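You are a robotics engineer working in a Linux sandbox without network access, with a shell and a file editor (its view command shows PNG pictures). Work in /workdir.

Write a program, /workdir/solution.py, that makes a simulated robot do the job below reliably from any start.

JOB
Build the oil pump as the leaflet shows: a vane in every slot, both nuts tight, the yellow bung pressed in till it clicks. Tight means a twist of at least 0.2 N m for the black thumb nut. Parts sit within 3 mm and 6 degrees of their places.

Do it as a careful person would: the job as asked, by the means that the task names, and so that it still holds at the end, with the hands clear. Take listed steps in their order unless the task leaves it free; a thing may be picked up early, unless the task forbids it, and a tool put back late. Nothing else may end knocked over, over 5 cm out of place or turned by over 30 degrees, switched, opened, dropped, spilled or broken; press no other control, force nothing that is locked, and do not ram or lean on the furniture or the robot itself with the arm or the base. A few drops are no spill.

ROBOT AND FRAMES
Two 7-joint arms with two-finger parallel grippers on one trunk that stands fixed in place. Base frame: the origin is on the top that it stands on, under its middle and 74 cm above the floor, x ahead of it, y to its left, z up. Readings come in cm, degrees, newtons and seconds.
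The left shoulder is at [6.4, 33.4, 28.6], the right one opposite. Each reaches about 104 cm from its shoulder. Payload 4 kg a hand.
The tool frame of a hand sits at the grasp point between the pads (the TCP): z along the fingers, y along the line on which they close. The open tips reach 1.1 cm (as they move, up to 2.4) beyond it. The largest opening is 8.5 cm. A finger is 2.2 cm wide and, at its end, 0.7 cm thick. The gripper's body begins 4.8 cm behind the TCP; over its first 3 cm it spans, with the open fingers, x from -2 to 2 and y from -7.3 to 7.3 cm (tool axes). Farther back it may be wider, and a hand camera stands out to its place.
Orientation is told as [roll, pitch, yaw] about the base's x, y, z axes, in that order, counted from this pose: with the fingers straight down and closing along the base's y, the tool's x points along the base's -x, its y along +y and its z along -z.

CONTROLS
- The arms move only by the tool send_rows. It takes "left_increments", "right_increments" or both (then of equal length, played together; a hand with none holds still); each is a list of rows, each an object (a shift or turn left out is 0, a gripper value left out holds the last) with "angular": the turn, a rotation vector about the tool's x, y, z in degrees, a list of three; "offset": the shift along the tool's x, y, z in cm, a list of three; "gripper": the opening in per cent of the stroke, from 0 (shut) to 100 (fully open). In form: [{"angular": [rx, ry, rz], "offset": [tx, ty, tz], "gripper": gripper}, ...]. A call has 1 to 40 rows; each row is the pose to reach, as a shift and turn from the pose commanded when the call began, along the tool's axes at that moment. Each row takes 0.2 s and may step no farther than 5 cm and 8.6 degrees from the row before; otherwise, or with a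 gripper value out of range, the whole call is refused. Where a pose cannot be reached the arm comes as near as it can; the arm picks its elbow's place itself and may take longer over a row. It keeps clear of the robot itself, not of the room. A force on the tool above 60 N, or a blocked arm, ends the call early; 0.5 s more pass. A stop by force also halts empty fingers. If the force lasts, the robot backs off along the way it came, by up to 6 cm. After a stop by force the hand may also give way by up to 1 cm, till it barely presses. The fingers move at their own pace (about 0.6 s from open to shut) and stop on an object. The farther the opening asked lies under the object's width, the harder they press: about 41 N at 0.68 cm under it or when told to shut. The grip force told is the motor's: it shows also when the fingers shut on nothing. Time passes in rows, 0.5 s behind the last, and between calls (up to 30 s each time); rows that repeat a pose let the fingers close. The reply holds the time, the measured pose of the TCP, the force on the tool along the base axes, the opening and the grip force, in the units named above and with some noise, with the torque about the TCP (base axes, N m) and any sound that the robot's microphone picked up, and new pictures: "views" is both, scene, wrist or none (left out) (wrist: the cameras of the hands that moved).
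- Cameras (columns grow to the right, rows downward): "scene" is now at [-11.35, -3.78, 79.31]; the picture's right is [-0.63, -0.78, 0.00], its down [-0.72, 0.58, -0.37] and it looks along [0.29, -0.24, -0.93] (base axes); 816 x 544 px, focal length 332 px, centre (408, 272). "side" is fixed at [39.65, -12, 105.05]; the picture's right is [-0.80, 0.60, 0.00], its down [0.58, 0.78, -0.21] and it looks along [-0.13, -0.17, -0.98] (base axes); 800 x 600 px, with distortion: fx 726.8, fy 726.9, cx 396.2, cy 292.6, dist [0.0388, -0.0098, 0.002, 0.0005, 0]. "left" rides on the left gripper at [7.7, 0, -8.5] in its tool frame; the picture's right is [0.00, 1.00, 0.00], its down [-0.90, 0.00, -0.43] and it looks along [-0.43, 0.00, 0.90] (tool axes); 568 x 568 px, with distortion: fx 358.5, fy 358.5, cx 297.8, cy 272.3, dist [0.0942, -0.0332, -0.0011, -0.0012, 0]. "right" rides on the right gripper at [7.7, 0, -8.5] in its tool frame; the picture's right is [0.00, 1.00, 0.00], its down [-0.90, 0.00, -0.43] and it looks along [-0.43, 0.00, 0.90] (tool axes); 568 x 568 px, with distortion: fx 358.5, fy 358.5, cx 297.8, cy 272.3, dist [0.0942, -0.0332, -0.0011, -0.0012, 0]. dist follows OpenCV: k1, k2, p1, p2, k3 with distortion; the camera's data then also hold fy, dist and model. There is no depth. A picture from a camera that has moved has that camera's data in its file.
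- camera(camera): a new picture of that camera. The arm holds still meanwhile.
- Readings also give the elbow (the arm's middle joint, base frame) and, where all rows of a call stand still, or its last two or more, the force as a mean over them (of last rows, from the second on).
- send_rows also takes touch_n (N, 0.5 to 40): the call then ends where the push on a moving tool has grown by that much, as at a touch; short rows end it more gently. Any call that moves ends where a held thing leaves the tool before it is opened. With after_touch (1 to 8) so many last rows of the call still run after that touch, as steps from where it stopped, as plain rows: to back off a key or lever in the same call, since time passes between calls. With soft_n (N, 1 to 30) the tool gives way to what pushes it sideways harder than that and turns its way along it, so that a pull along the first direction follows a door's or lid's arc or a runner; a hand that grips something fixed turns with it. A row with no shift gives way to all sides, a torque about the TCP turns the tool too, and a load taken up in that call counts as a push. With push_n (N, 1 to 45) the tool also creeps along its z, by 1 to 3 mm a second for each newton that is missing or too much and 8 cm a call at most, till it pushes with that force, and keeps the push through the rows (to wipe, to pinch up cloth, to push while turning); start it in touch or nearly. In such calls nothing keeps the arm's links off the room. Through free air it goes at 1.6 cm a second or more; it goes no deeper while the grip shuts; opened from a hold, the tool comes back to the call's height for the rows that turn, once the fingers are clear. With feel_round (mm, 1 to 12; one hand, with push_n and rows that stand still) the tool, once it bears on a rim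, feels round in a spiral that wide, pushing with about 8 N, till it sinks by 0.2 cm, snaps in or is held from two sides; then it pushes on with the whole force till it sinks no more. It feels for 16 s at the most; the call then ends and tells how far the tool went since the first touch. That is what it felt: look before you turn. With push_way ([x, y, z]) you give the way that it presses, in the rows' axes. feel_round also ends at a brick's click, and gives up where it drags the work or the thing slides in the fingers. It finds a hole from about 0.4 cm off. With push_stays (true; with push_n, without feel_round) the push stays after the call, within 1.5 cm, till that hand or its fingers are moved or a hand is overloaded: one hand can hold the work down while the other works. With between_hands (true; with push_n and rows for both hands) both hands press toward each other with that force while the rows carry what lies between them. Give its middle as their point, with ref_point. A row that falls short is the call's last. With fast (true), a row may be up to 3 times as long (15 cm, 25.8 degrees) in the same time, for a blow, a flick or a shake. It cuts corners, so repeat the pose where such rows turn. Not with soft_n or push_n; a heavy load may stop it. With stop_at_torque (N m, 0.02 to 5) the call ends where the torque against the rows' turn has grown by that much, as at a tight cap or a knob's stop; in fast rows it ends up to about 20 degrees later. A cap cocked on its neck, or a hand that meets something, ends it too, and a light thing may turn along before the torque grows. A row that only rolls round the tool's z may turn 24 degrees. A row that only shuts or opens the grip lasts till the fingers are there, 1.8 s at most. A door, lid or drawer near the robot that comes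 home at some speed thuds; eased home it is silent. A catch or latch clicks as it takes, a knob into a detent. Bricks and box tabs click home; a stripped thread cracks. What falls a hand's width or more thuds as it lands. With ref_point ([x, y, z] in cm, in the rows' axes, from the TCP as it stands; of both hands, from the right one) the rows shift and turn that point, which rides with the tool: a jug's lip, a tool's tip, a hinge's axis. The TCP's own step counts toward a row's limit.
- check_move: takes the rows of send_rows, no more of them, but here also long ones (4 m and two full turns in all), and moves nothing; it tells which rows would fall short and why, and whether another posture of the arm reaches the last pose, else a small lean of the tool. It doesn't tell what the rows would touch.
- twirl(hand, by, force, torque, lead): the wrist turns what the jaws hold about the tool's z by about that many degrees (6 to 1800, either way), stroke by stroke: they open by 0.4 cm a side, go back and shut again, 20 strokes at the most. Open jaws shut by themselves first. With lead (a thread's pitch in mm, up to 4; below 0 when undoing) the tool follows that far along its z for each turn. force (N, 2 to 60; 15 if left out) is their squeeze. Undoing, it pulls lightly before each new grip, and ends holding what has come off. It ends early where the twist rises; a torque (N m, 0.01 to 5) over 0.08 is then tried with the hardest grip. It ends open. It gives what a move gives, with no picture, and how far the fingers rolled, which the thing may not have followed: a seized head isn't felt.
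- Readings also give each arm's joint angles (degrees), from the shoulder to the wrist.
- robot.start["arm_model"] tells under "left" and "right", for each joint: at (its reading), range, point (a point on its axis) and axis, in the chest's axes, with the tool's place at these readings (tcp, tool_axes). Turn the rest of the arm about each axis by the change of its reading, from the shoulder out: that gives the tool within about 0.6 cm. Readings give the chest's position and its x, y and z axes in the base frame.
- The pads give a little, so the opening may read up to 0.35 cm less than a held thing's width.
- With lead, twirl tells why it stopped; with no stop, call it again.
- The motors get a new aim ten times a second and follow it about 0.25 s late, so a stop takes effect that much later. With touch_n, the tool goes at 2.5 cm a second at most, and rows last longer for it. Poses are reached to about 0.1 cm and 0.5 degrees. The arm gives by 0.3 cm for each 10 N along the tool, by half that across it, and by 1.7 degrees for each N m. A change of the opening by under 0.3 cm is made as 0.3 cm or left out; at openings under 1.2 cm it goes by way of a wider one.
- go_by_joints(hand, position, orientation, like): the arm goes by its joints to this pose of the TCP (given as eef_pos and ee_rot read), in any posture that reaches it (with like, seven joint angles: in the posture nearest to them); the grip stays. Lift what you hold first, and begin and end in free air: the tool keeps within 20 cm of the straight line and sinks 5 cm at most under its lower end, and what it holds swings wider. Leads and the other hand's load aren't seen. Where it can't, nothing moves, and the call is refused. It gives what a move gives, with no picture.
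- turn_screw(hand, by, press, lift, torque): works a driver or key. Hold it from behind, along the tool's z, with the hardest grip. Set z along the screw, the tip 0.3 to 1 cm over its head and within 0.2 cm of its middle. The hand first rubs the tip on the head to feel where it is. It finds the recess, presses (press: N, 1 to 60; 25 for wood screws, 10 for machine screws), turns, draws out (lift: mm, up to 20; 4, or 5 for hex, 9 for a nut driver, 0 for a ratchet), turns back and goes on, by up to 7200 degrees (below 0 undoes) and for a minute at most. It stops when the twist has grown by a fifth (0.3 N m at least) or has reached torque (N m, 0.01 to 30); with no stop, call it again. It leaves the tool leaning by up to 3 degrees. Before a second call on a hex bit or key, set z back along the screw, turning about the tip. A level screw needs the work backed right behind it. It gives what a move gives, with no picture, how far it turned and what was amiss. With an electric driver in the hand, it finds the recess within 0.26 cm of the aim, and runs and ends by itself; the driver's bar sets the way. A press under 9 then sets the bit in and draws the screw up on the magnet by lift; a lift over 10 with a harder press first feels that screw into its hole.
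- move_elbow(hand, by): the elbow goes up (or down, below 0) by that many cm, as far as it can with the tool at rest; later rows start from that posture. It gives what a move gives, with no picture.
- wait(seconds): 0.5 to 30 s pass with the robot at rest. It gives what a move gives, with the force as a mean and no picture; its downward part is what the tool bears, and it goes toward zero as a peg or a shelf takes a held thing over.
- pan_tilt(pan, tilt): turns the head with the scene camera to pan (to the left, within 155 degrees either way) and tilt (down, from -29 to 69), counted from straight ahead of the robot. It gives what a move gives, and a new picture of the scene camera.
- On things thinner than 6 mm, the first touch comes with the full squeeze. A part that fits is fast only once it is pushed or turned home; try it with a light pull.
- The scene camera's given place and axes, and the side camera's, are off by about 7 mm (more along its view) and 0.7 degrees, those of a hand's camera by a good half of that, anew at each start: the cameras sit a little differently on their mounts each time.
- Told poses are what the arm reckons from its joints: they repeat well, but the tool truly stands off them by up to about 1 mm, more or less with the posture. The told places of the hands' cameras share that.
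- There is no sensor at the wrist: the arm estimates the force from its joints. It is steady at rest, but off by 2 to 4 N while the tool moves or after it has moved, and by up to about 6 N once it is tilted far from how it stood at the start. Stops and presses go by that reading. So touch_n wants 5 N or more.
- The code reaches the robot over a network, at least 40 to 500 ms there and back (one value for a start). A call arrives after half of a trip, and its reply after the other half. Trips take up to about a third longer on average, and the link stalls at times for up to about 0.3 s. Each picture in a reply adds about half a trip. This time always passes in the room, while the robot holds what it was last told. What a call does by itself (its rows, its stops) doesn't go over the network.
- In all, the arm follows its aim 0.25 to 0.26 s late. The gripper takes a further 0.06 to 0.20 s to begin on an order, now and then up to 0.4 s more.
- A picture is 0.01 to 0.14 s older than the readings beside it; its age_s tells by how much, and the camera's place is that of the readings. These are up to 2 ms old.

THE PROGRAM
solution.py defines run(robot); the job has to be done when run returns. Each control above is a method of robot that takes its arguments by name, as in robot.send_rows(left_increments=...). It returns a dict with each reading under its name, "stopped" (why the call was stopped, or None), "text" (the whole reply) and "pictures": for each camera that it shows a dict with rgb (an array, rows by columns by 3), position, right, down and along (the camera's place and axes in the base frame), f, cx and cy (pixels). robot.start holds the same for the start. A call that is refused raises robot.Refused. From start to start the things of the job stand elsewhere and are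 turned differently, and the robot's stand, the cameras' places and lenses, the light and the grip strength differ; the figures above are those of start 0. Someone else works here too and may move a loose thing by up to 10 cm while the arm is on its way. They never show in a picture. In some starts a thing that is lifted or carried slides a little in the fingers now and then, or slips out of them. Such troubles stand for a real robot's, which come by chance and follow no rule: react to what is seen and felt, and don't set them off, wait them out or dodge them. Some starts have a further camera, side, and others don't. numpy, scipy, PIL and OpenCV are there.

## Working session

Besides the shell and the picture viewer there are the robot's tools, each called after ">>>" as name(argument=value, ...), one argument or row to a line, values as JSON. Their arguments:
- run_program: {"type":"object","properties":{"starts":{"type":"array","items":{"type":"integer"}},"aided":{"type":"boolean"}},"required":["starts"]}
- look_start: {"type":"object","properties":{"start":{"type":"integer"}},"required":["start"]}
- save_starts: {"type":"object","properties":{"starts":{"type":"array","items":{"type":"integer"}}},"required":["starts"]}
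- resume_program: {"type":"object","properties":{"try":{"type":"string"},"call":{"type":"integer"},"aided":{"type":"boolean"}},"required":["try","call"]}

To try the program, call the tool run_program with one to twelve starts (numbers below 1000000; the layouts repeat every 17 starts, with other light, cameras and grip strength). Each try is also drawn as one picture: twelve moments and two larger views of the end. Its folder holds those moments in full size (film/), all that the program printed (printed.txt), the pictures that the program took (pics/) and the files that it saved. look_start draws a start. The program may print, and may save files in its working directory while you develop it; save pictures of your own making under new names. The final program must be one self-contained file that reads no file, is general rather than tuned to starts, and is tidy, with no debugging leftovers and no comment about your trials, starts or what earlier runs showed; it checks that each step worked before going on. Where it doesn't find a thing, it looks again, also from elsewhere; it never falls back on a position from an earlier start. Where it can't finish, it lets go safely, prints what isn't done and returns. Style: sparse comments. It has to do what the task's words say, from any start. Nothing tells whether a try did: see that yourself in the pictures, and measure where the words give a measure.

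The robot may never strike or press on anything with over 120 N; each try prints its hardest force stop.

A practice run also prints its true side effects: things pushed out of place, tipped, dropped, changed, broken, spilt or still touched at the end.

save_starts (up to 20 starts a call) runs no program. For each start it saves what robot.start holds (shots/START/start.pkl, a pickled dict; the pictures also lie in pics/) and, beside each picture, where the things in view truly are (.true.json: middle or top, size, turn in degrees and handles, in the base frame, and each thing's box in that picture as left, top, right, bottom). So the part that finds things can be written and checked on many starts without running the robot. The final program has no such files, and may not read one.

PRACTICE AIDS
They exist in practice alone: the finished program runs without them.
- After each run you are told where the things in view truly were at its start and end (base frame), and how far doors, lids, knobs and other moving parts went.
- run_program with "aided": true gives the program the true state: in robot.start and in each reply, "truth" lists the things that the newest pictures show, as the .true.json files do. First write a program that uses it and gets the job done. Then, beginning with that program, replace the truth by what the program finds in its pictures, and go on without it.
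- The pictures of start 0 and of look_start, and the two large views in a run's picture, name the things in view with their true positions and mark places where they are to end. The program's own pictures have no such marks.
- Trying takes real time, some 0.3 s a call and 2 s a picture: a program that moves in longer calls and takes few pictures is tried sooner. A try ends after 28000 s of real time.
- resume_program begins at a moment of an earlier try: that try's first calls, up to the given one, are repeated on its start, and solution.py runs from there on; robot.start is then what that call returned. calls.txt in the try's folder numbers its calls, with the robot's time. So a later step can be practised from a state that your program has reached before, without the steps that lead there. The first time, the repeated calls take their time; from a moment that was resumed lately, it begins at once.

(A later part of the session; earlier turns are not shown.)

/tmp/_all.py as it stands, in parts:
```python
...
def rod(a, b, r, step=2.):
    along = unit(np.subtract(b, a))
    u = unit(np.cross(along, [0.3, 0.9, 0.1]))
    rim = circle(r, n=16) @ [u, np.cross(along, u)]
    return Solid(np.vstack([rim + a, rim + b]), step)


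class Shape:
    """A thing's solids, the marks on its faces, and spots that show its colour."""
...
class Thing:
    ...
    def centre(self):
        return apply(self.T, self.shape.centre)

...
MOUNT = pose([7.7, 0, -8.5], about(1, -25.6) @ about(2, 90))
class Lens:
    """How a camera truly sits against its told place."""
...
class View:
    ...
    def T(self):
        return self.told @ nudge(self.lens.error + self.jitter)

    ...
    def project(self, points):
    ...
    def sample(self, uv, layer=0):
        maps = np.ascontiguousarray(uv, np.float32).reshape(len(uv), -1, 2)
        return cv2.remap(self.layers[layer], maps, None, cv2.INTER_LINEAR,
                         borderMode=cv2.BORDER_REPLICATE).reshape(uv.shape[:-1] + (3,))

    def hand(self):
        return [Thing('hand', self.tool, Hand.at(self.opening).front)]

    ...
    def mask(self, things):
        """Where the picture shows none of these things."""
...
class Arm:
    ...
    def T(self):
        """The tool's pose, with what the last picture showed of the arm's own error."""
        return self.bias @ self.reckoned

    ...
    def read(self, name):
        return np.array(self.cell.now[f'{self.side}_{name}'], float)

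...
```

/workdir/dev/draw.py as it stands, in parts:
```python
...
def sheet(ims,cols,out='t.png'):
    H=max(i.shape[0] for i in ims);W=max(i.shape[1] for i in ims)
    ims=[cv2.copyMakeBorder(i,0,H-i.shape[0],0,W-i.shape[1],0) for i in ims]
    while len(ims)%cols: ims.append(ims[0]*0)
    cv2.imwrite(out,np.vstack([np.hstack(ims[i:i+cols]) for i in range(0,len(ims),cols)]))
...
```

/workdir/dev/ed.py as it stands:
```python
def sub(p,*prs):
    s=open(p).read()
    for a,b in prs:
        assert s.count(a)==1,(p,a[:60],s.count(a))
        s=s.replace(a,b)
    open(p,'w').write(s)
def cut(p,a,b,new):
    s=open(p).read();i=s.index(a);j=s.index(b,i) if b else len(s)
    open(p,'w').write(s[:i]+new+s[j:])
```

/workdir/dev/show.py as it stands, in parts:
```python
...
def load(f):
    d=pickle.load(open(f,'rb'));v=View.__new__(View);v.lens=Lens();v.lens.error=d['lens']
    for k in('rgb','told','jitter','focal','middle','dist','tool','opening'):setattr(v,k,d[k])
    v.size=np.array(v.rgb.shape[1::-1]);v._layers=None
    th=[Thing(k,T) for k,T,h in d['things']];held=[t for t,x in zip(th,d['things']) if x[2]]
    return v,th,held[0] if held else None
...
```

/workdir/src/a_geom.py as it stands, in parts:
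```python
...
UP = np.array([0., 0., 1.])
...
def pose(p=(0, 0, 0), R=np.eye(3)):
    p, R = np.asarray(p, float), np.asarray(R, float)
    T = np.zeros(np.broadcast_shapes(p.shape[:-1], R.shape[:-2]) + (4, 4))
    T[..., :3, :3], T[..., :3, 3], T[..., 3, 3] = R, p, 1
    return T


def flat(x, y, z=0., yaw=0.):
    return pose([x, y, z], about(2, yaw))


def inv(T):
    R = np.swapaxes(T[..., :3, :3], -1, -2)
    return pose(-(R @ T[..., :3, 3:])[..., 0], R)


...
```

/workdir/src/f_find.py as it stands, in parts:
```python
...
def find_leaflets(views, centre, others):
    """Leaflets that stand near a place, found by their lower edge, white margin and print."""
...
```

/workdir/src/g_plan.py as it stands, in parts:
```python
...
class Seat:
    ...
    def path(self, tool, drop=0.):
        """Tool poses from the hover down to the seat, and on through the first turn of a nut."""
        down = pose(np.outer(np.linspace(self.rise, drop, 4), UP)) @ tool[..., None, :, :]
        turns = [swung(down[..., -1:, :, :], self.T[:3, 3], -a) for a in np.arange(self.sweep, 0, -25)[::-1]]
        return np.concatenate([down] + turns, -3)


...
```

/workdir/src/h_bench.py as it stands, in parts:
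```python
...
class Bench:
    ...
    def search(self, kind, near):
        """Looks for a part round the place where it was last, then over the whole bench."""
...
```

```bash
cd /workdir && grep -H "seek pot" runs/026_*/log.txt runs/042_*/log.txt runs/044_*/log.txt | cut -c1-160; cat src/c_shapes.py | sed -n 150,277p; cat src/f_find.py
```

```text
runs/026_start51/log.txt:[15 31]  seek pot []
runs/026_start51/log.txt:[425 1077]  seek pot []
runs/026_start52/log.txt:[15 28]  seek pot []
runs/026_start53/log.txt:[15 30]  seek pot []
runs/026_start55/log.txt:[15 29]  seek pot [(array([-16.7,  -7.9,   4.9]), 0, np.float64(0.51))]
runs/026_start57/log.txt:[15 28]  seek pot []
runs/026_start67/log.txt:[14 29]  seek pot []
runs/042_start71/log.txt:[16 33]  seek pot []
runs/042_start73/log.txt:[15 31]  seek pot [(array([-16.9,  -7.9,   4.9]), 0, np.float64(0.51))]
runs/042_start75/log.txt:[14 30]  seek pot []
runs/042_start76/log.txt:[16 38]  seek pot []
runs/042_start77/log.txt:[14 27]  seek pot []
runs/042_start78/log.txt:[15 30]  seek pot [(array([52.1, 13.3,  4.9]), 0, np.float64(0.49))]
runs/044_start79/log.txt:[16 32]  seek pot []
runs/044_start80/log.txt:[17 32]  seek pot [(array([-17. ,  -7.9,   4.9]), 0, np.float64(0.53))]
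runs/044_start81/log.txt:[15 26]  seek pot []
runs/044_start82/log.txt:[16 31]  seek pot []
runs/044_start83/log.txt:[17 32]  seek pot [(array([-16.6,  -7.8,   4.9]), 0, np.float64(0.54))]
runs/044_start84/log.txt:[16 32]  seek pot []
                      np.vstack([at(cheeks, 2.4), at(cheeks, 0), at([(x, s * 2.71) for x in (-1, 0, 1) for s in BOTH], 1.2)])),
        'cover': Shape([prism(flange(), 0, 1.32, 0.1), prism(circle(1.39), 1.02, 1.72, 0.05)],
                       on_faces(eyes(0.51), 1.32) + [mark(circle(0.53), 1.72)],
                       np.vstack([at(cheeks, 1.32), at(cheeks, 0), at([(x, s * 2.71) for x in (-1, 0, 1) for s in BOTH], 0.7)])),
        'rotor': Shape([prism(spun(lobe, a), 0, 2.4) for a in SIX],
                       on_faces([hexagon(0.63)], 2.4) + [mark(spun(slot_end, a), 2.4, closed=False) for a in SIX],
                       np.vstack([at(hexagon(1.5), 2.4), at(hexagon(1.5), 0), at(hexagon(2.02), 1.2)]),
                       [prism(hexagon(1.04), 0, 2.4)]),
        'vane': Shape([prism(np.array([[1, 1], [-1, 1], [-1, -1], [1, -1]]) * (0.53, 0.25), 0, 2.3, step=0.12)],
                      spots=[(x, 0, z) for x in (-0.2, 0, 0.2) for z in (1.7, 2, 2.2)]),
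        'nut': Shape([prism(circle(RIM, n=32), 0.48, 1.5), prism(circle(0.8), 0, 0.48)], on_faces([circle(0.47, n=16)], 1.5),
                     np.vstack([at(circle(0.85, n=8), 1.5), at(circle(1.05, n=8), 0.48), at(circle(1.31, n=8), 1)])),
        'bung': Shape([prism(circle(0.98), 0.96, 2), prism(circle(0.48, n=16), 0, 0.96)],
                      spots=np.vstack([at(circle(0.5, n=6), 2), at(circle(1., n=8), 1.5), at(circle(0.3, n=3), 0)])),
        'rack': Shape([prism(rounded(12.62, 3.6, 0.3), 0, RACK_TOP)]
                      + [prism(circle(0.28, (s * 5.65, 0), 6), RACK_TOP, RACK_TOP + 0.2) for s in BOTH],
                      spots=at([(x, y) for x in (-2.1, 2.1) for y in (-1, 0, 1)], RACK_TOP)),
        'block': Shape([prism(rounded(4.8, 3.6, 0.3), 0, 1.4)], [mark(circle(0.6), 1.4)],
                       at([(x, y) for x in (-1.2, 1.2) for y in (-1.1, 1.1)], 1.4)),
        'stand': Shape([board, prism(circle(1.1, n=12), 0.8, PIN_TOP)]),
        'board': Shape([board]),
        'pot': Shape([Solid(np.vstack([at(circle(3.3, n=32), 0), at(circle(4., n=32), 9.8)]), 0.5)],
                     spots=at(circle(4.05, n=16), 9.7)),
        'leaflet': Shape([Solid([(s * 21, y, z) for s in BOTH for y, z in ((-9.65, 0), (5.8, 26.5), (9.65, 0))], 1.)],
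                         spots=[(x, -9.68 + 0.583 * z, z) for x, z in zip(*pairs((-20.3, 20.3), range(1, 26, 3)))]
                         + [(x, -9.4, 0.5) for x in range(-18, 19, 3)]),
        'print': Shape([box((-21, -9.65, 0), (21, 5.8, 26.5), step=9)],
                       spots=[(x, -9.7 + 0.583 * z, z) for x, z in zip(*pairs(range(-19, 20, 2), np.arange(1, 23, 1.5)))]),
    }


SHAPES = make_shapes()


def tip_reach(opening):
    """How far the finger tips reach beyond the TCP."""
    return np.sqrt(5.72 ** 2 - (opening / 2 - 0.55) ** 2) - 3.32


class Hand:
    """The gripper at one opening, as boxes in the tool frame."""
    known = {}

    def __init__(self, opening):
        y, tip = opening / 2, tip_reach(opening)
        crank = np.array([5.4 + 0.11 * opening, -6.3 - 0.27 * opening])
        boxes = []

        def link(a, b, half_x, r):
            a, b = np.array(a), np.array(b)
            R = about(0, np.degrees(np.arctan2(b[1] - a[1], b[0] - a[0])))
            boxes.append((pose([0, *(a + b) / 2], R), [half_x, np.linalg.norm(b - a) / 2 + 0.7 * r, r]))

        def block(x0, x1, y0, y1, z0, z1):
            boxes.append((pose([(x0 + x1) / 2, (y0 + y1) / 2, (z0 + z1) / 2]), [(x1 - x0) / 2, abs(y1 - y0) / 2, (z1 - z0) / 2]))

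        for s in (1, -1):
            block(-1.1, 1.1, s * y, s * (y + 0.65), tip - 3.75, tip)
        for s in (1, -1):
            block(-1.1, 1.1, s * (y + 0.5), s * (y + 1.25), tip - 4.3, tip - 0.7)
            link((s * (y + 0.7), tip - 4.45), (s * 1.3, -7.7), 1.95, 0.65)
            link((s * (y + 0.8), tip - 4.5), (s * (y + 2.6), tip - 5.1), 1.35, 0.6)
            link((s * (y + 2.55), tip - 5.1), (s * crank[0], crank[1]), 1.35, 0.65)
            link((s * crank[0], crank[1]), (s * 3, -8.4), 0.8, 0.6)
        block(-2, 2, -2.2, 2.2, -7, -4.8)
        block(-2, 2, -3.8, 3.8, -9.5, -6.5)
        block(-3.6, 3.6, -3.6, 3.6, -24, -9.3)
        block(-5.8, -3.6, -1.7, 1.7, -12.5, -8.2)
        block(3.6, 8.3, -4.7, 4.7, -16.2, -13.8)
        boxes.append((pose([8.15, 0, -9.75], about(1, -25.6)), [1.55, 1.4, 1.25]))
        self.poses, self.half = np.array([b[0] for b in boxes]), np.array([b[1] for b in boxes])
        self.solids = [box(-h, h, T, 1.) for T, h in zip(self.poses, self.half)]
        points = np.vstack([np.vstack([s.corners, s.edges[:, :3]]) for s in self.solids])
        self.cloud = points[np.unique((points / 0.5).round(), axis=0, return_index=True)[1]]
        self.pads = Shape([box(-h, h, T) for T, h in zip(self.poses[:2], self.half[:2])])
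        self.front = Shape(self.solids[:14])

    @classmethod
    def at(cls, opening):
        key = round(float(np.clip(opening, 0, 8.5)) * 20)
        if key not in cls.known:
            cls.known[key] = cls(key / 20)
        return cls.known[key]


def box_distance(poses, half, points):
    """Distance of each point (columns) from each box (rows)."""
    over = abs((points - poses[:, None, :3, 3]) @ poses[:, :3, :3]) - half[:, None]
    return np.linalg.norm(np.maximum(over, 0), axis=2) + np.minimum(over.max(2), 0)


def line_distance(points, a, b):
    along = b - a
    share = np.clip(((points - a) * along).sum(-1) / (along * along).sum(-1), 0, 1)
    return np.linalg.norm(points - a - share[..., None] * along, axis=-1)


class Thing:
    def __init__(self, kind, T, shape=None):
        self.kind, self.T, self.score = kind, T, 0.
        self.misses, self.askew = 0, False
        self.shape = shape or SHAPES[kind]

    @property
    def centre(self):
        return apply(self.T, self.shape.centre)

    @property
    def bottom(self):
        return apply(self.T, self.shape.corners)[:, 2].min()

    def distance(self, points, within=3.):
        """How near the nearest of these points comes."""
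        points, least = apply(inv(self.T), points), within
        points = points[((points > self.shape.low - within) & (points < self.shape.high + within)).all(1)]
        for solid in self.shape.solids if len(points) else ():
            near = points[((points > solid.low - least) & (points < solid.high + least)).all(1)]
            if len(near):
                least = min(least, solid.distance(near).min())
        return least

    def clearance(self, other, within=3.):
        if np.linalg.norm(self.centre - other.centre) > self.shape.radius + other.shape.radius + within:
            return within
        return min(self.distance(apply(other.T, other.shape.cloud), within),
                   other.distance(apply(self.T, self.shape.cloud), within))


PERIOD = {'rotor': 60, 'nut': 0, 'bung': 0, 'pot': 0}
VIEW_PLAY = (0.03, 0.03, 0.03, 0.04, 0.04, 0.04)


def tinted(kind, rgb):
    """Whether a colour suits a kind of thing."""
    if rgb is None:
        return False
    r, g, b = rgb
    red = (r - b) / (max(rgb) + 10)
    if kind in ('body', 'cover'):
        return red < -0.06
    if kind == 'bung':
        return g > 0.65 * r and (red > 0.68 or red > 0.3 and g - b > 2 * (r - g))
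    if kind in ('plate', 'rack', 'block'):
        return red > 0.1 and r > 110
    if kind in ('nut', 'vane'):
        return max(rgb) < (150 if abs(red) < 0.27 else 60)
    return kind == 'pot' or abs(red) < 0.24


def warmth(colours):
    return (colours[..., 0] - colours[..., 2]) / (colours.sum(-1) + 15)


def brassiness(colours):
    r, g, b = colours.T
    return ((2 * g - r - b) / (r + 20)).sum() / (len(r) + 1)


class Chart:
    """The edges in some views, laid on a level plane; their directions are doubled angles."""

    def __init__(self, views, centre, reach, height, others=(), cell=0.18):
        n = 4 * int(reach / cell / 2 + 2)
        self.cell, self.corner = cell, np.array(centre[:2]) - n * cell / 2
        y, x = pairs(*[np.arange(1.5, n, 4) * cell] * 2)
        coarse = np.c_[np.c_[x, y] + self.corner, np.full(len(x), height)]
        total, self.cover = np.zeros((n, n), np.complex64), np.zeros((n, n), np.float32)
        for view in views:
            uv = cv2.resize(view.project(coarse).reshape(n // 4, n // 4, 2).astype(np.float32), (n, n))
            free = cv2.remap(view.mask([*others, *view.hand()]), uv, None, cv2.INTER_NEAREST)
            free = cv2.erode(free, np.ones((3, 3), np.uint8))
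            if free.any():
                image = cv2.GaussianBlur(view.sample(uv), (0, 0), 0.6)
                gx, gy, add = cv2.Sobel(image, -1, 1, 0), cv2.Sobel(image, -1, 0, 1), np.full((1, 3), 1 / 64)
                slope = cv2.transform(gx * gx - gy * gy, add) + 2j * cv2.transform(gx * gy, add)
                total += free * slope / (abs(slope) + 50)
                self.cover += free
        self.edges = total / np.maximum(self.cover, 1)

    def peaks(self, points, directions, lengths, yaws, count, apart):
        """The best places for a flat outline, as score, x, y and yaw."""
        half = int(np.linalg.norm(points, axis=1).max() / self.cell) + 2
        best, best_yaw = np.full(self.cover.shape, -1.), np.zeros(self.cover.shape)
        parts = np.ascontiguousarray(self.edges.real), np.ascontiguousarray(self.edges.imag)
        for yaw in yaws:
            kernel = np.zeros((2 * half + 1,) * 2, np.complex64)
            i, j = (spun(points, yaw) / self.cell + half).round().astype(int).T
            np.add.at(kernel, (j, i), -lengths * np.exp(2j * np.radians(directions + yaw)) / lengths.sum())
            score = sum(cv2.filter2D(a, -1, np.ascontiguousarray(k), borderType=cv2.BORDER_CONSTANT)
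                        for a, k in zip(parts, (kernel.real, kernel.imag)))
            best_yaw[score > best] = yaw
            best = np.maximum(best, score)
        j, i = np.nonzero((best == ndimage.maximum_filter(best, 2 * int(apart / self.cell) + 1)) & (best > 0.1))
        return [(best[b, a], *(self.corner + self.cell * np.array([a, b])), best_yaw[b, a])
                for b, a in sorted(zip(j, i), key=lambda p: -best[p])[:count]]


def outline(kind, rest):
    """The main edges that a resting thing shows from above, and their height."""
    thing, eye = Thing(kind, rest), rest[:3, 3] + 45 * UP
    e = facing_edges(thing, eye)
    e = e[~hidden(eye, apply(rest, e[:, :3]), [thing])]
    points, along = apply(rest, e[:, :3]), e[:, 3:6] @ rest[:3, :3].T
    lengths = e[:, 12] * np.linalg.norm(along[:, :2], axis=1)
    height = min(points[:, 2], key=lambda z: lengths @ abs(points[:, 2] - z))
    main = abs(points[:, 2] - height) < 0.75
    return points[main, :2], heading(along[main]), lengths[main], height


def traces_of(views, thing, others):
    views = [v for v in views if v.inside(v.project(thing.centre), -40)]
    return [Trace(v, thing, others) for v in views]


def fit_on_bench(views, thing, others, reaches=(4, 2.5, 1.5), freedom=ON_TABLE):
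    """Refines a thing's place, and tells how well it then suits the pictures."""
    refine(traces_of(views, thing, others), {thing: freedom}, reaches)
    return agreement(traces_of(views, thing, others))


def sightings(views, kind, rest, centre, reach, others, count=6):
    """Things of one kind that rest in this way near a place, the surest first."""
    points, directions, lengths, height = outline(kind, rest)
    radius = np.linalg.norm(points, axis=1).max()
    period = PERIOD.get(kind, 180) if abs(rest[2, 2]) > 0.9 else 360
    yaws = np.arange(0, period or 1, min(15, 28 / radius))
    chart = Chart(views, centre, reach + radius, height, others, float(np.clip(radius / 16, 0.13, 0.3)))
    found = []
    for _, x, y, yaw in chart.peaks(points, directions, lengths, yaws, count, min(radius, 2)):
        thing = Thing(kind, flat(x, y, 0, yaw) @ rest)
        thing.score = fit_on_bench(views, thing, others)
        if thing.score > 0.36 and tinted(kind, colour(views, thing, others)):
            found.append(thing)
    return sorted(found, key=lambda t: -t.score)


def calibrate(views, body, others, reach, level_spread):
    """Fits the pump's body in each view alone, then finds the one body and lens error that suit them all."""
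    traces = []
    for view in views:
        copy = Thing('body', body.T)
        trace = Trace(view, copy, others)
        if trace.edges[:, 12].sum() > 35:
            lock_on([trace], copy, slides(copy.centre, reach, reach / 8, (-2, 0, 2)))
            refine([Trace(view, copy, others)], {copy: (1, 1, 1, 1, 1, 3)}, (6, 4, 2.5, 1.5))
            trace = Trace(view, copy, others)
            if agreement([trace]) > 0.35:
                trace.thing = body
                traces.append(trace)
    if len(traces) < 2:
        return 0.
    views = [t.view for t in traces]
    freedom = {body: (3, 3, level_spread, 0.02, 0.02, 10), views[0].lens: (0.5, 0.5, 0.8, 0.5, 0.5, 0.5)}
    refine(traces, freedom, (0, 0))
    traces = [Trace(v, body, others) for v in views]
    refine(traces, {**freedom, **{v: VIEW_PLAY for v in views}}, (4, 2.5, 1.5))
    return agreement(traces)


def find_body(views, others):
    found = [t for v in views for t in sightings([v], 'body', np.eye(4), v.T[:3, 3], 30, others, 2)]
    if not found:
        return None
    return max(found, key=lambda t: sum(o.score for o in found if np.linalg.norm(o.centre - t.centre) < 2.5) + t.score)


def find_leaflets(views, centre, others):
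    """Leaflets that stand near a place, found by their lower edge, white margin and print."""
    chart = Chart(views, centre, 62, 0., others, 0.36)
    x = np.arange(-21, 21, 0.3)
    found = []
    for _, px, py, yaw in chart.peaks(np.c_[x, 0 * x], 0 * x, 1 + 0 * x, np.arange(0, 180, 1.5), 30, 3):
        for side in (0, 180):
            thing = Thing('leaflet', flat(px, py, 0, yaw + side) @ pose([0, 9.65, 0]))
            traces = [Trace(v, thing, others) for v in views]
            along, turns = pairs(np.arange(-12, 12, 0.3), (-1, 0, 1))
            lock_on(traces, thing, thing.T @ pose(np.c_[along, 0 * along, 0 * along], about(2, turns)) @ inv(thing.T))
            traces = [Trace(v, thing, others) for v in views]
            refine(traces, {thing: ON_TABLE}, (8, 4, 2.5))
            margin, face = (shades(views, apply(thing.T, SHAPES[k].spots), [thing, *others]) for k in ('leaflet', 'print'))
            if len(margin) > 15 and len(face) > 40:
                white = np.mean(margin.min(1) > 0.74 * margin.max(1))
                blue = np.mean(face[:, 2] > 1.1 * face[:, 0])
                thing.score = agreement(traces) * white * min(1, blue / 0.06)
                found.append(thing)
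    kept = []
    for thing in sorted(found, key=lambda t: -t.score):
        if thing.score > 0.25 and all(np.linalg.norm(thing.centre - k.centre) > 30 for k in kept):
            kept.append(thing)
    return kept
```

```bash
cd /workdir && ls runs/044_start81/pics | head -30; ls runs/044_start81/pics | grep -n "28[0-9]\|29[0-9]"; cat dev/lib.py | head -60; cat dev/show.py
```

```text
000_left.json
000_left.png
000_right.json
000_right.png
000_scene.json
000_scene.png
000_side.json
000_side.png
007_left.json
007_left.png
009_left.json
009_left.png
011_left.json
011_left.png
014_left.json
014_left.png
016_left.json
016_left.png
018_left.json
018_left.png
022_left.json
022_left.png
025_left.json
025_left.png
028_left.json
028_left.png
032_left.json
032_left.png
039_left.json
039_left.png
111:280_left.json
112:280_left.png
113:284_left.json
114:284_left.png
115:286_left.json
116:286_left.png
117:288_left.json
118:288_left.png
119:290_left.json
120:290_left.png
import glob,pickle,time,sys,json,os
_src=''.join(open(f).read() for f in sorted(glob.glob('/workdir/src/*.py')))
open('/tmp/_all.py','w').write(_src)
exec(compile(_src,'/tmp/_all.py','exec'))
exec(open('/workdir/dev/draw.py').read())
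np.set_printoptions(precision=3,suppress=True,linewidth=200)
exec(open('/workdir/dev/lib.py').read())
def load(f):
    d=pickle.load(open(f,'rb'));v=View.__new__(View);v.lens=Lens();v.lens.error=d['lens']
    for k in('rgb','told','jitter','focal','middle','dist','tool','opening'):setattr(v,k,d[k])
    v.size=np.array(v.rgb.shape[1::-1]);v._layers=None
    th=[Thing(k,T) for k,T,h in d['things']];held=[t for t,x in zip(th,d['things']) if x[2]]
    return v,th,held[0] if held else None
if __name__=='__main__':
    run,k,r,cols=sys.argv[1],float(sys.argv[2]),int(sys.argv[3]),int(sys.argv[4]);ims=[]
    for n in sys.argv[5:]:
        plain=n.endswith('p');f=sorted(glob.glob(f'/workdir/runs/{run}/v{int(n.rstrip("p")):03d}_*.pkl'))[-1];v,th,held=load(f)
        c=held.centre if held else apply(v.tool,[0,0,2])-2.5*UP
        im=draw(v,[] if plain else [t for t in th if t.kind not in('stand','leaflet','unions') and np.linalg.norm(t.centre-c)<12],th,k=k,crop=(c,r))
        cv2.putText(im,os.path.basename(f)[:-4],(3,16),0,.55,(0,0,255),2);ims.append(im)
    sheet(ims,cols,'/workdir/t.png')
```

```bash
cd /workdir && python3 - <<'EOF'
import cv2, numpy as np, glob
P='runs/044_start81/pics/'
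fs=['000_side','000_scene','007_left','009_left','011_left','014_left','016_left','288_left']
ims=[]
for f in fs:
    im=cv2.imread(P+f+'.png'); h,w=im.shape[:2]; s=420/max(h,w); im=cv2.resize(im,None,fx=s,fy=s,interpolation=cv2.INTER_AREA)
    c=np.zeros((420,420,3),np.uint8); c[:im.shape[0],:im.shape[1]]=im; cv2.putText(c,f,(3,16),0,.55,(0,0,255),2); ims.append(c)
cv2.imwrite('t.png',np.vstack([np.hstack(ims[:4]),np.hstack(ims[4:])]))
EOF
```

```text
(no output)
```

View /workdir/t.png

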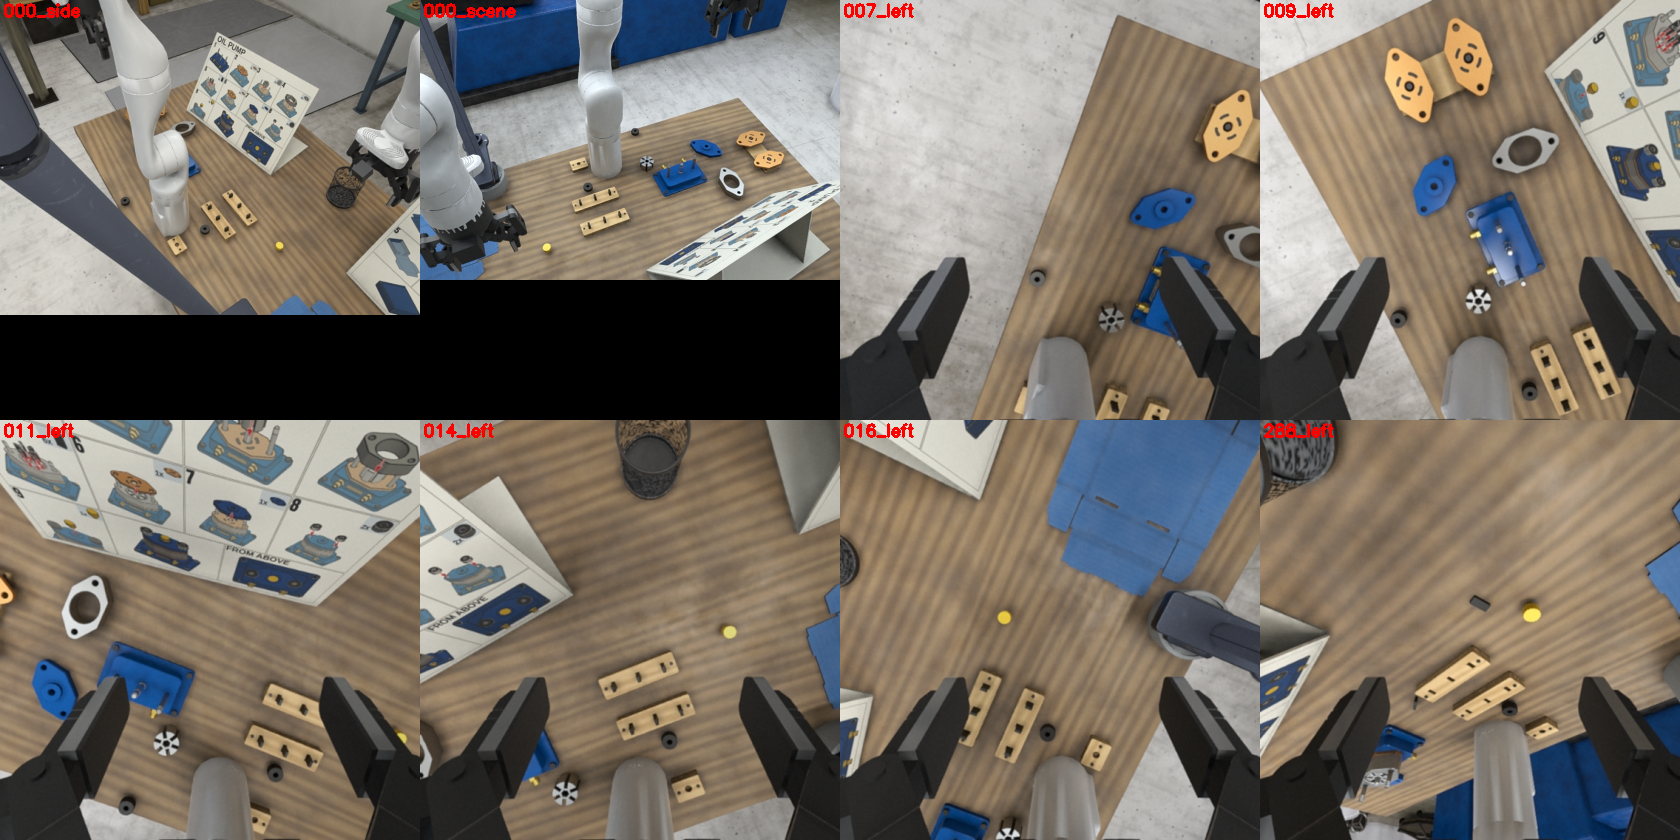

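```bash
cd /workdir && cat src/d_vision.py | sed -n 1,253p; cat runs/044_start81/pics/014_left.json | head -c 900
```

```text
MOUNT = pose([7.7, 0, -8.5], about(1, -25.6) @ about(2, 90))


class Lens:
    """How a camera truly sits against its told place."""

    def __init__(self):
        self.error = np.zeros(6)


def nudge(six):
    return pose(six[:3], turn(six[3:]))


class View:
    def __init__(self, picture, lens, tool, opening):
        self.lens, self.tool, self.opening = lens, tool, opening
        u, _, v = np.linalg.svd(np.array([picture['right'], picture['down'], picture['along']], float).T)
        self.told = pose(picture['position'], u @ v)
        self.jitter = np.zeros(6)
        self.focal = np.array([picture['f'], picture.get('fy', picture['f'])], float)
        self.middle = np.array([picture['cx'], picture['cy']], float)
        self.dist = np.array(picture.get('dist', np.zeros(5)), float)
        self.rgb = np.ascontiguousarray(picture['rgb'][..., :3])
        self.size = np.array(self.rgb.shape[1::-1])
        self._layers = None

    @property
    def T(self):
        return self.told @ nudge(self.lens.error + self.jitter)

    @property
    def layers(self):
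        """The smoothed picture and its two slopes."""
        if self._layers is None:
            image = cv2.GaussianBlur(self.rgb.astype(np.float32), (0, 0), 0.7)
            self._layers = (image, cv2.Sobel(image, -1, 1, 0) / 8, cv2.Sobel(image, -1, 0, 1) / 8)
        return self._layers

    def project(self, points):
        c = apply(inv(self.T), points)
        x, y = np.moveaxis(np.clip(c[..., :2] / np.maximum(c[..., 2:], 1e-3), -1.5, 1.5), -1, 0)
        k1, k2, p1, p2, k3 = self.dist
        r = x * x + y * y
        s = np.minimum(r, 2)
        k = 1 + s * (k1 + s * (k2 + s * k3))
        bent = [x * k + 2 * p1 * x * y + p2 * (r + 2 * x * x), y * k + 2 * p2 * x * y + p1 * (r + 2 * y * y)]
        return np.stack(bent, -1) * self.focal + self.middle

    def inside(self, uv, margin=4):
        return ((uv > margin) & (uv < self.size - 1 - margin)).all(-1)

    def sample(self, uv, layer=0):
        maps = np.ascontiguousarray(uv, np.float32).reshape(len(uv), -1, 2)
        return cv2.remap(self.layers[layer], maps, None, cv2.INTER_LINEAR,
                         borderMode=cv2.BORDER_REPLICATE).reshape(uv.shape[:-1] + (3,))

    def hand(self):
        return [Thing('hand', self.tool, Hand.at(self.opening).front)]

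    def sees(self, points, things):
        """Which points lie in the picture with nothing in front of them."""
        seen = self.inside(self.project(points))
        return seen & ~hidden(self.T[:3, 3], points, things, seen)

    def mask(self, things):
        """Where the picture shows none of these things."""
        free = np.ones(self.rgb.shape[:2], np.uint8)
        for thing in things:
            for solid in thing.shape.solids:
                points = apply(thing.T, np.vstack([solid.corners, solid.edges[:, :3]]))
                points = points[apply(inv(self.T), points)[:, 2] > 0.5]
                if len(points) > 2:
                    cv2.fillConvexPoly(free, cv2.convexHull(self.project(points).astype(np.int32)), 0)
        return cv2.erode(free, np.ones((7, 7), np.uint8))


def hidden(eye, points, things, among=None):
    out = np.zeros(len(points), bool)
    index = np.arange(len(points)) if among is None else np.flatnonzero(among)
    rays = unit(points - eye)

    def passing(index, centre, radius):
        to = centre - eye
        return index[to @ to - np.maximum(rays[index] @ to, 0) ** 2 < radius ** 2]

    for thing in things:
        near = passing(index, thing.centre, thing.shape.radius)
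        if len(near):
            back = inv(thing.T)
            for solid in thing.shape.solids:
                i = passing(near[~out[near]], apply(thing.T, solid.centre), solid.radius)
                if len(i):
                    out[i] = solid.hides(apply(back, eye), apply(back, points[i]))
    return out


def facing_edges(thing, eye):
    e = thing.shape.edges
    to_eye = unit(apply(inv(thing.T), eye) - e[:, :3])
    a, b = (e[:, 6:9] * to_eye).sum(1), (e[:, 9:12] * to_eye).sum(1)
    return e[((a > 0) != (b > 0)) | ((e[:, 13] > 0) & (np.minimum(a, b) > 0.1))]


class Trace:
    """The edges of one thing that a view can show, and where the picture has them."""

    def __init__(self, view, thing, others=()):
        self.view, self.thing = view, thing
        eye = view.T[:3, 3]
        e = facing_edges(thing, eye)
        points = apply(thing.T, e[:, :3])
        seen = view.sees(points, [thing] + [t for t in others if t is not thing])
        if thing.kind != 'pads' and seen.any():
            for side in ((0, 0.08, 0), (0.08, -0.05, 0), (-0.08, -0.05, 0)):
                seen &= ~hidden(eye, points + view.T[:3, :3] @ side, view.hand(), seen)
        self.edges = e[seen]
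        self.update()
        self.share = np.minimum(self.stretch * self.edges[:, 12] / 4, 1)
        self.target, self.weight = self.uv, 0 * self.share

    def update(self):
        self.points = apply(self.thing.T, self.edges[:, :3])
        self.uv = self.view.project(self.points)
        along = self.view.project(self.points + 0.01 * self.edges[:, 3:6] @ self.thing.T[:3, :3].T) - self.uv
        self.stretch = np.linalg.norm(along, axis=1) / 0.01
        self.normal = unit(along) @ [[0, 1], [-1, 0]]

    def strength(self, uv):
        """How clearly the picture has an edge that runs the right way at these places."""
        gx, gy = self.view.sample(uv, 1), self.view.sample(uv, 2)
        nx, ny = self.normal[:, 0, None, None], self.normal[:, 1, None, None]
        across, along = np.linalg.norm(gx * nx + gy * ny, axis=2), np.linalg.norm(gx * ny - gy * nx, axis=2)
        return np.maximum(across - 0.7 * along, 0)

    def match(self, reach):
        if not len(self.edges):
            return
        self.update()
        offsets = np.arange(-np.ceil(reach * 2) - 1, np.ceil(reach * 2) + 2) / 2
        s = self.strength(self.uv[:, None] + offsets[:, None] * self.normal[:, None])
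        peak = (s[:, 1:-1] >= s[:, :-2]) & (s[:, 1:-1] > s[:, 2:])
        clear = s[:, 1:-1] ** 2 / (s[:, 1:-1] ** 2 + 36)
        rank = peak * clear * s[:, 1:-1] ** 0.3 * np.exp(-(offsets[1:-1] / reach) ** 2)
        row, i = np.arange(len(s)), rank.argmax(1)
        left, mid, right = s[row, i], s[row, i + 1], s[row, i + 2]
        offset = offsets[i + 1] + 0.25 * np.clip((left - right) / np.minimum(left - 2 * mid + right, -1e-6), -1, 1)
        self.target = self.uv + offset[:, None] * self.normal
        self.weight = self.share * (peak * clear)[row, i]

    def misses(self):
        self.update()
        return ((self.uv - self.target) * self.normal).sum(1)

    def pull(self):
        """How each miss changes as its point moves along the base axes."""
        T = self.view.T
        c = apply(inv(T), self.points)
        g = self.normal * self.view.focal / c[:, 2:]
        return np.c_[g, -(g * c[:, :2]).sum(1) / c[:, 2]] @ T[:3, :3].T

    def agreement(self):
        self.match(2)
        return (self.weight * np.exp(-(self.misses() / 1.3) ** 2)).sum(), self.share.sum()


def levers(points, pull, T):
    """How the misses change with shifts and turns of a frame, along its own axes."""
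    R = T[:3, :3]
    return np.hstack([pull @ R, np.radians(np.cross(points - T[:3, 3], pull)) @ R])


ON_TABLE = (3, 3, 0.03, 0.05, 0.05, 30)


def refine(traces, freedom, reaches=(5, 3, 2, 1.5), axes=None, prior=None):
    """Moves things, lenses and views till model and picture edges meet.

    freedom maps each of them to the spread of its three shifts and turns; things move along the given axes.
    """
    axes = np.eye(3) if axes is None else axes
    keys = list(freedom)
    slot = {key: slice(6 * i, 6 * i + 6) for i, key in enumerate(keys)}
    stiffness = 1 / np.concatenate([np.array(freedom[k], float) for k in keys]) ** 2
    moved = np.concatenate([k.error if isinstance(k, Lens) else k.jitter if isinstance(k, View) else np.zeros(6)
                            for k in keys])
    traces = [t for t in traces if len(t.edges)]
    H = np.diag(stiffness)
    for reach in reaches:
        if reach:
            for trace in traces:
                trace.match(reach)
        for _ in range(3):
            H, g = np.diag(stiffness), stiffness * moved
            for trace in traces:
                miss, pull = trace.misses(), trace.pull()
                weight = trace.weight / (1 + (miss / (0.4 * (reach or 20))) ** 2) ** 2
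                camera = -levers(trace.points, pull, trace.view.T)
                blocks = [(slot[k], J) for k, J in (
                    (trace.thing, levers(trace.points, pull, pose(trace.thing.centre, axes))),
                    (trace.view, camera), (trace.view.lens, camera)) if k in slot]
                for i, A in blocks:
                    g[i] += A.T @ (weight * miss)
                    for j, B in blocks:
                        H[i, j] += A.T @ (weight[:, None] * B)
            step = -np.linalg.solve(H, g)
            moved += step
            for key in keys:
                d = step[slot[key]]
                if isinstance(key, Lens):
                    key.error = key.error + d
                elif isinstance(key, View):
                    key.jitter = key.jitter + d
                else:
                    frame = pose(key.centre, axes)
                    key.T = frame @ nudge(d) @ inv(frame) @ key.T
    spread = np.sqrt(np.diag(np.linalg.inv(H)))
    return {key: spread[slot[key]] for key in keys}


def agreement(traces):
    """The share of the expected edges that the pictures show."""
    found, expected = np.sum([t.agreement() for t in traces if len(t.edges)] + [(0, 2)], axis=0)
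    return found / expected


def lock_on(traces, thing, moves):
    """Puts the thing at the one of many moves (poses in the base frame) that suits the pictures best."""
    score = np.zeros(len(moves))
    for trace in traces:
        if len(trace.edges):
            trace.update()
            uv = trace.view.project(apply(moves, trace.points)).swapaxes(0, 1)
            s = trace.strength(uv) * trace.view.inside(uv)
            score += trace.share @ (s / (s + 6))
    thing.T = moves[score.argmax()] @ thing.T


def slides(centre, reach, step, turns=(0,)):
    x, y, a = pairs(*[np.arange(-reach, reach + 1e-6, step)] * 2, turns)
    return pose(np.c_[x, y, 0 * x] + centre, about(2, a)) @ pose(-centre)


def shades(views, points, others):
    """The colours that the views show at these points."""
    seen = [(view, points[view.sees(points, [*others, *view.hand()])]) for view in views]
    return np.vstack([np.zeros((0, 3))] + [view.sample(view.project(p)) for view, p in seen if len(p)])


def colour(views, thing, others=()):
    """The thing's typical colour in these views, or None."""
    found = shades(views, apply(thing.T, thing.shape.spots), [t for t in (thing, *others) if t.kind != 'vane'])
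    return np.median(found, axis=0) if len(found) else None
{"position": [37.28, 20.23, 42.32], "right": [-0.3714, -0.9285, -0.0007], "down": [-0.9191, 0.3675, 0.1427], "along": [-0.1321, 0.0537, -0.9898], "f": 358.5, "cx": 297.8, "cy": 272.3, "fy": 358.5, "dist": [0.0942, -0.0332, -0.0011, -0.0012, 0], "model": "radial", "age_s": 0.044}
```

```bash
cd /workdir && cat > dev/t15.py <<'EOF'
exec(open('/workdir/dev/lib.py').read())
import re
def first_sweep(run):
    log=open(run+'/log.txt').read()
    m=re.search(r'\[(\d+) \d+\] pump \[(.*?)\] \[(.*?)\]',log)
    n=int(m[1]);body=np.array(m[2].split(),float);lens=Lens();lens.error=np.array(m[3].split(),float)
    views=[]
    for f in sorted(glob.glob(run+'/pics/*.png')):
        k=int(os.path.basename(f)[:3])
        if 0<k<=n+1:
            d=json.load(open(f[:-3]+'json'));d['rgb']=cv2.imread(f)[...,::-1]
            v=View(d,lens,np.eye(4),8.5);v.tool=v.told@inv(MOUNT);views.append(v)
    pot=body+(np.array([33.5,-38,0]) if body[1]>0 else np.array([-33.5,38,0]));pot[2]=0
    return views,body,pot
RUNS=[r for p in ('023','024','026','042','044') for r in sorted(glob.glob(f'/workdir/runs/{p}_start*'))]
if __name__=='__main__':
    ims=[]
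    for run in RUNS[-24:]:
        views,body,pot=first_sweep(run)
        v=max(views,key=lambda v:min(*v.project(pot),*(v.size-v.project(pot))))
        uv=v.project(pot);k=1.2
        im=cv2.warpAffine(v.rgb[...,::-1],np.array([[k,0,120-k*uv[0]],[0,k,120-k*uv[1]]]),(240,240),borderValue=(255,0,255))
        cv2.putText(im,run[-11:]+f' {body[1]:.0f}',(3,16),0,.5,(0,0,255),2);ims.append(im)
    sheet(ims,6,'/workdir/t.png')
EOF
python3 dev/t15.py
```

```text
(no output)
```

View /workdir/t.png

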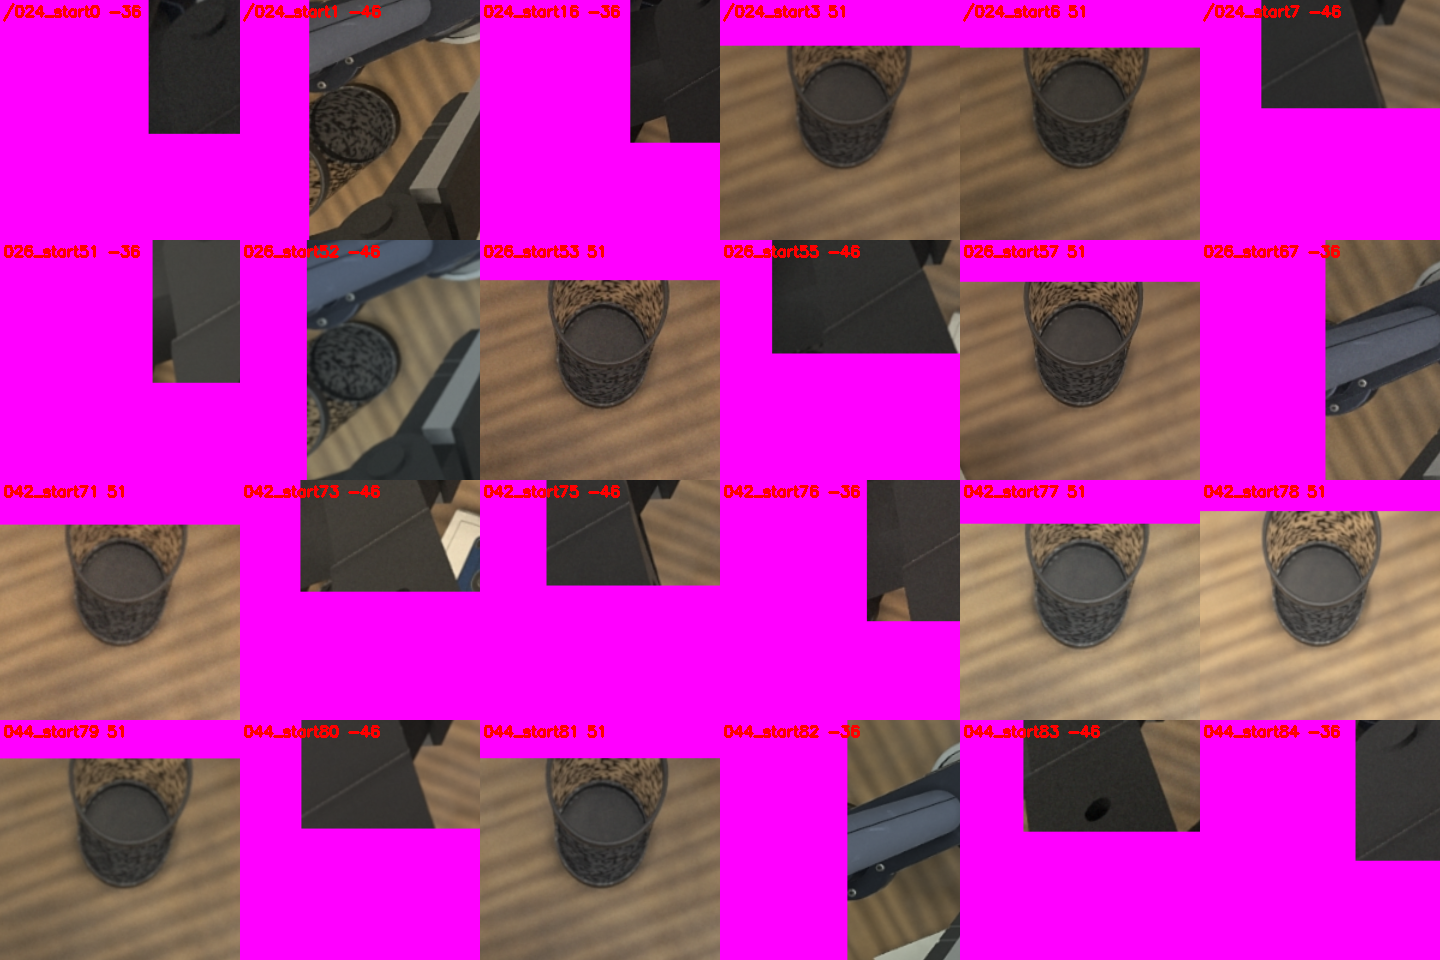

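```bash
cd /workdir && cat >> src/f_find.py <<'EOF'


def find_pots(views, centre, others):
    """Pen pots near a place, found by their dark, round bottoms on the bare wood."""
    x, y = np.meshgrid(*[np.arange(-58, 58.1, 0.5)] * 2)
    grid = np.dstack([x + centre[0], y + centre[1], 0 * x])
    r = np.hypot(*np.mgrid[-12:13, -12:13]) / 2
    disc, round_it = (k / k.sum() for k in (r < 3.1, (r > 3.8) & (r < 6)))
    score = 0 * x
    for view in views:
        uv = view.project(grid).astype(np.float32)
        free = cv2.remap(view.mask([*others, *view.hand()]), uv, None, cv2.INTER_NEAREST) > 0
        red, _, blue = np.moveaxis(view.sample(uv), -1, 0)
        warm = free & (red > 1.15 * blue + 5)
        if warm.any():
            dim = np.maximum(red, blue) < 0.65 * np.median(red[warm])
            dark = cv2.filter2D(1. * (free & dim & (abs(red - blue) < 0.3 * red + 4)), -1, disc)
            wood = cv2.filter2D(1. * (warm & ~dim), -1, round_it)
            score = np.maximum(score, (dark + wood) * (dark > 0.8) * (wood > 0.4))
    peaks = (score == ndimage.maximum_filter(score, 25)) & (score > 0)
    out = [Thing('pot', pose(place)) for place in grid[peaks]]
    for t, s in zip(out, score[peaks]): t.score = s
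    return out
EOF
cat > dev/t16.py <<'EOF'
exec(open('/workdir/dev/t15.py').read().split("if __name__")[0])
class R: pass
for run in RUNS:
    views,body,pot=first_sweep(run)
    s=np.sign(body[1]);feet=[np.array([6.4,k*33.4,0]) for k in(1,-1)]
    rods=[rod(f,f+32*UP,4.9) for f in feet]+[rod((0,0,0),(0,0,10),5.),rod((7,0,9),(-10,0,9),3.),rod((0,0,9),(-13,0,75),2.2)]
    others=[Thing('posts',np.eye(4),Shape(rods)),Thing('body',flat(*body[:2],0,90))]
    t=time.time();f=find_pots(views,np.array([6.4,s*33.4,0]),others)
    print(run[-11:],round(body[1]),f'{time.time()-t:.1f}s',[((p.T[:2,3]-pot[:2]).round(1).tolist(),round(float(p.score),2)) for p in f])
EOF
python3 dev/t16.py
```

```text
/023_start0 -36 0.1s []
/023_start1 -46 0.1s []
023_start16 -36 0.1s []
/023_start3 51 0.1s [([-0.4, -0.1], 1.7), ([-11.9, 34.4], 1.76)]
/023_start6 51 0.1s [([-0.1, 0.3], 1.63)]
/023_start7 -46 0.1s []
/024_start0 -36 0.1s []
/024_start1 -46 0.1s []
024_start16 -36 0.1s []
/024_start3 51 0.1s [([-0.4, -0.1], 1.7), ([-11.9, 34.4], 1.75)]
/024_start6 51 0.1s [([-0.2, 0.3], 1.63)]
/024_start7 -46 0.1s []
026_start51 -36 0.1s []
026_start52 -46 0.1s []
026_start53 51 0.1s [([-0.1, -0.1], 1.72)]
026_start55 -46 0.1s []
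026_start57 51 0.1s [([-0.0, 0.3], 1.7)]
026_start67 -36 0.1s []
042_start71 51 0.1s [([-0.1, 0.2], 1.7), ([-11.1, 35.2], 1.7), ([-10.6, 35.2], 1.7)]
042_start73 -46 0.1s []
042_start75 -46 0.1s []
042_start76 -36 0.1s []
042_start77 51 0.1s [([-0.2, 0.3], 1.68)]
042_start78 51 0.1s [([-0.0, 0.4], 1.71)]
044_start79 51 0.1s [([-0.3, -0.1], 1.73)]
044_start80 -46 0.1s []
044_start81 51 0.1s [([-0.1, -0.1], 1.68)]
044_start82 -36 0.1s []
044_start83 -46 0.1s []
044_start84 -36 0.1s []
```

```bash
cd /workdir && python3 - <<'EOF'
exec(open('dev/ed.py').read())
cut('src/f_find.py','def find_pots',None,'''def find_pots(views, centre, others):
    """Pen pots near a place, found by their dark, round bottoms on the bare wood."""
    x, y = np.meshgrid(*[np.arange(-58, 58.1, 0.5)] * 2)
    grid = np.dstack([x + centre[0], y + centre[1], 0 * x])
    r = np.hypot(*np.mgrid[-12:13, -12:13]) / 2
    disc, collar = r < 3.1, (r > 3.8) & (r < 6)
    score = 0 * x

    def share(mask, zone):
        return cv2.filter2D(1. * mask, -1, zone / zone.sum())

    for view in views:
        uv = view.project(grid).astype(np.float32)
        free = cv2.remap(view.mask([*others, *view.hand()]), uv, None, cv2.INTER_NEAREST) > 0
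        red, _, blue = np.moveaxis(view.sample(uv), -1, 0)
        warm = free & (red > 1.15 * blue + 5)
        if warm.any():
            dim = np.maximum(red, blue) < 0.65 * np.median(red[warm])
            dark, wood = share(free & dim & (abs(red - blue) < 0.3 * red + 4), disc), share(warm & ~dim, collar)
            good = (dark > 0.1 + 0.7 * share(free, disc)) & (wood > 0.1 + 0.4 * share(free, collar))
            score = np.maximum(score, (dark + wood) * good)
    peaks = (score == ndimage.maximum_filter(score, 25)) & (score > 0)
    out = [Thing('pot', pose(place)) for place in grid[peaks]]
    for t, s in zip(out, score[peaks]): t.score = s
    return out
''')
sub('dev/t16.py',("    t=time.time()","    others+=find_leaflets(views,np.array([6.4,s*33.4,0]),others)\n    t=time.time()"))
EOF
python3 dev/t16.py
```

```text
/023_start0 -36 0.1s []
/023_start1 -46 0.1s []
023_start16 -36 0.1s []
/023_start3 51 0.1s [([-0.4, -0.1], 1.69)]
/023_start6 51 0.1s [([-0.1, 0.3], 1.64)]
/023_start7 -46 0.1s []
/024_start0 -36 0.1s []
/024_start1 -46 0.1s []
024_start16 -36 0.1s []
/024_start3 51 0.1s [([-0.4, -0.1], 1.7)]
/024_start6 51 0.1s [([-0.2, 0.3], 1.64)]
/024_start7 -46 0.1s []
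026_start51 -36 0.1s []
026_start52 -46 0.1s [([0.4, -0.8], 0.6)]
026_start53 51 0.1s [([-0.1, -0.1], 1.73)]
026_start55 -46 0.1s []
026_start57 51 0.1s [([-0.0, 0.3], 1.7)]
026_start67 -36 0.1s []
042_start71 51 0.1s [([-0.1, 0.2], 1.7)]
042_start73 -46 0.1s []
042_start75 -46 0.1s []
042_start76 -36 0.1s []
042_start77 51 0.1s [([-0.2, 0.3], 1.69)]
042_start78 51 0.1s [([-0.0, 0.4], 1.71)]
044_start79 51 0.1s [([-0.3, -0.1], 1.73)]
044_start80 -46 0.1s []
044_start81 51 0.1s [([-0.1, -0.1], 1.68)]
044_start82 -36 0.1s []
044_start83 -46 0.1s []
044_start84 -36 0.1s []
```

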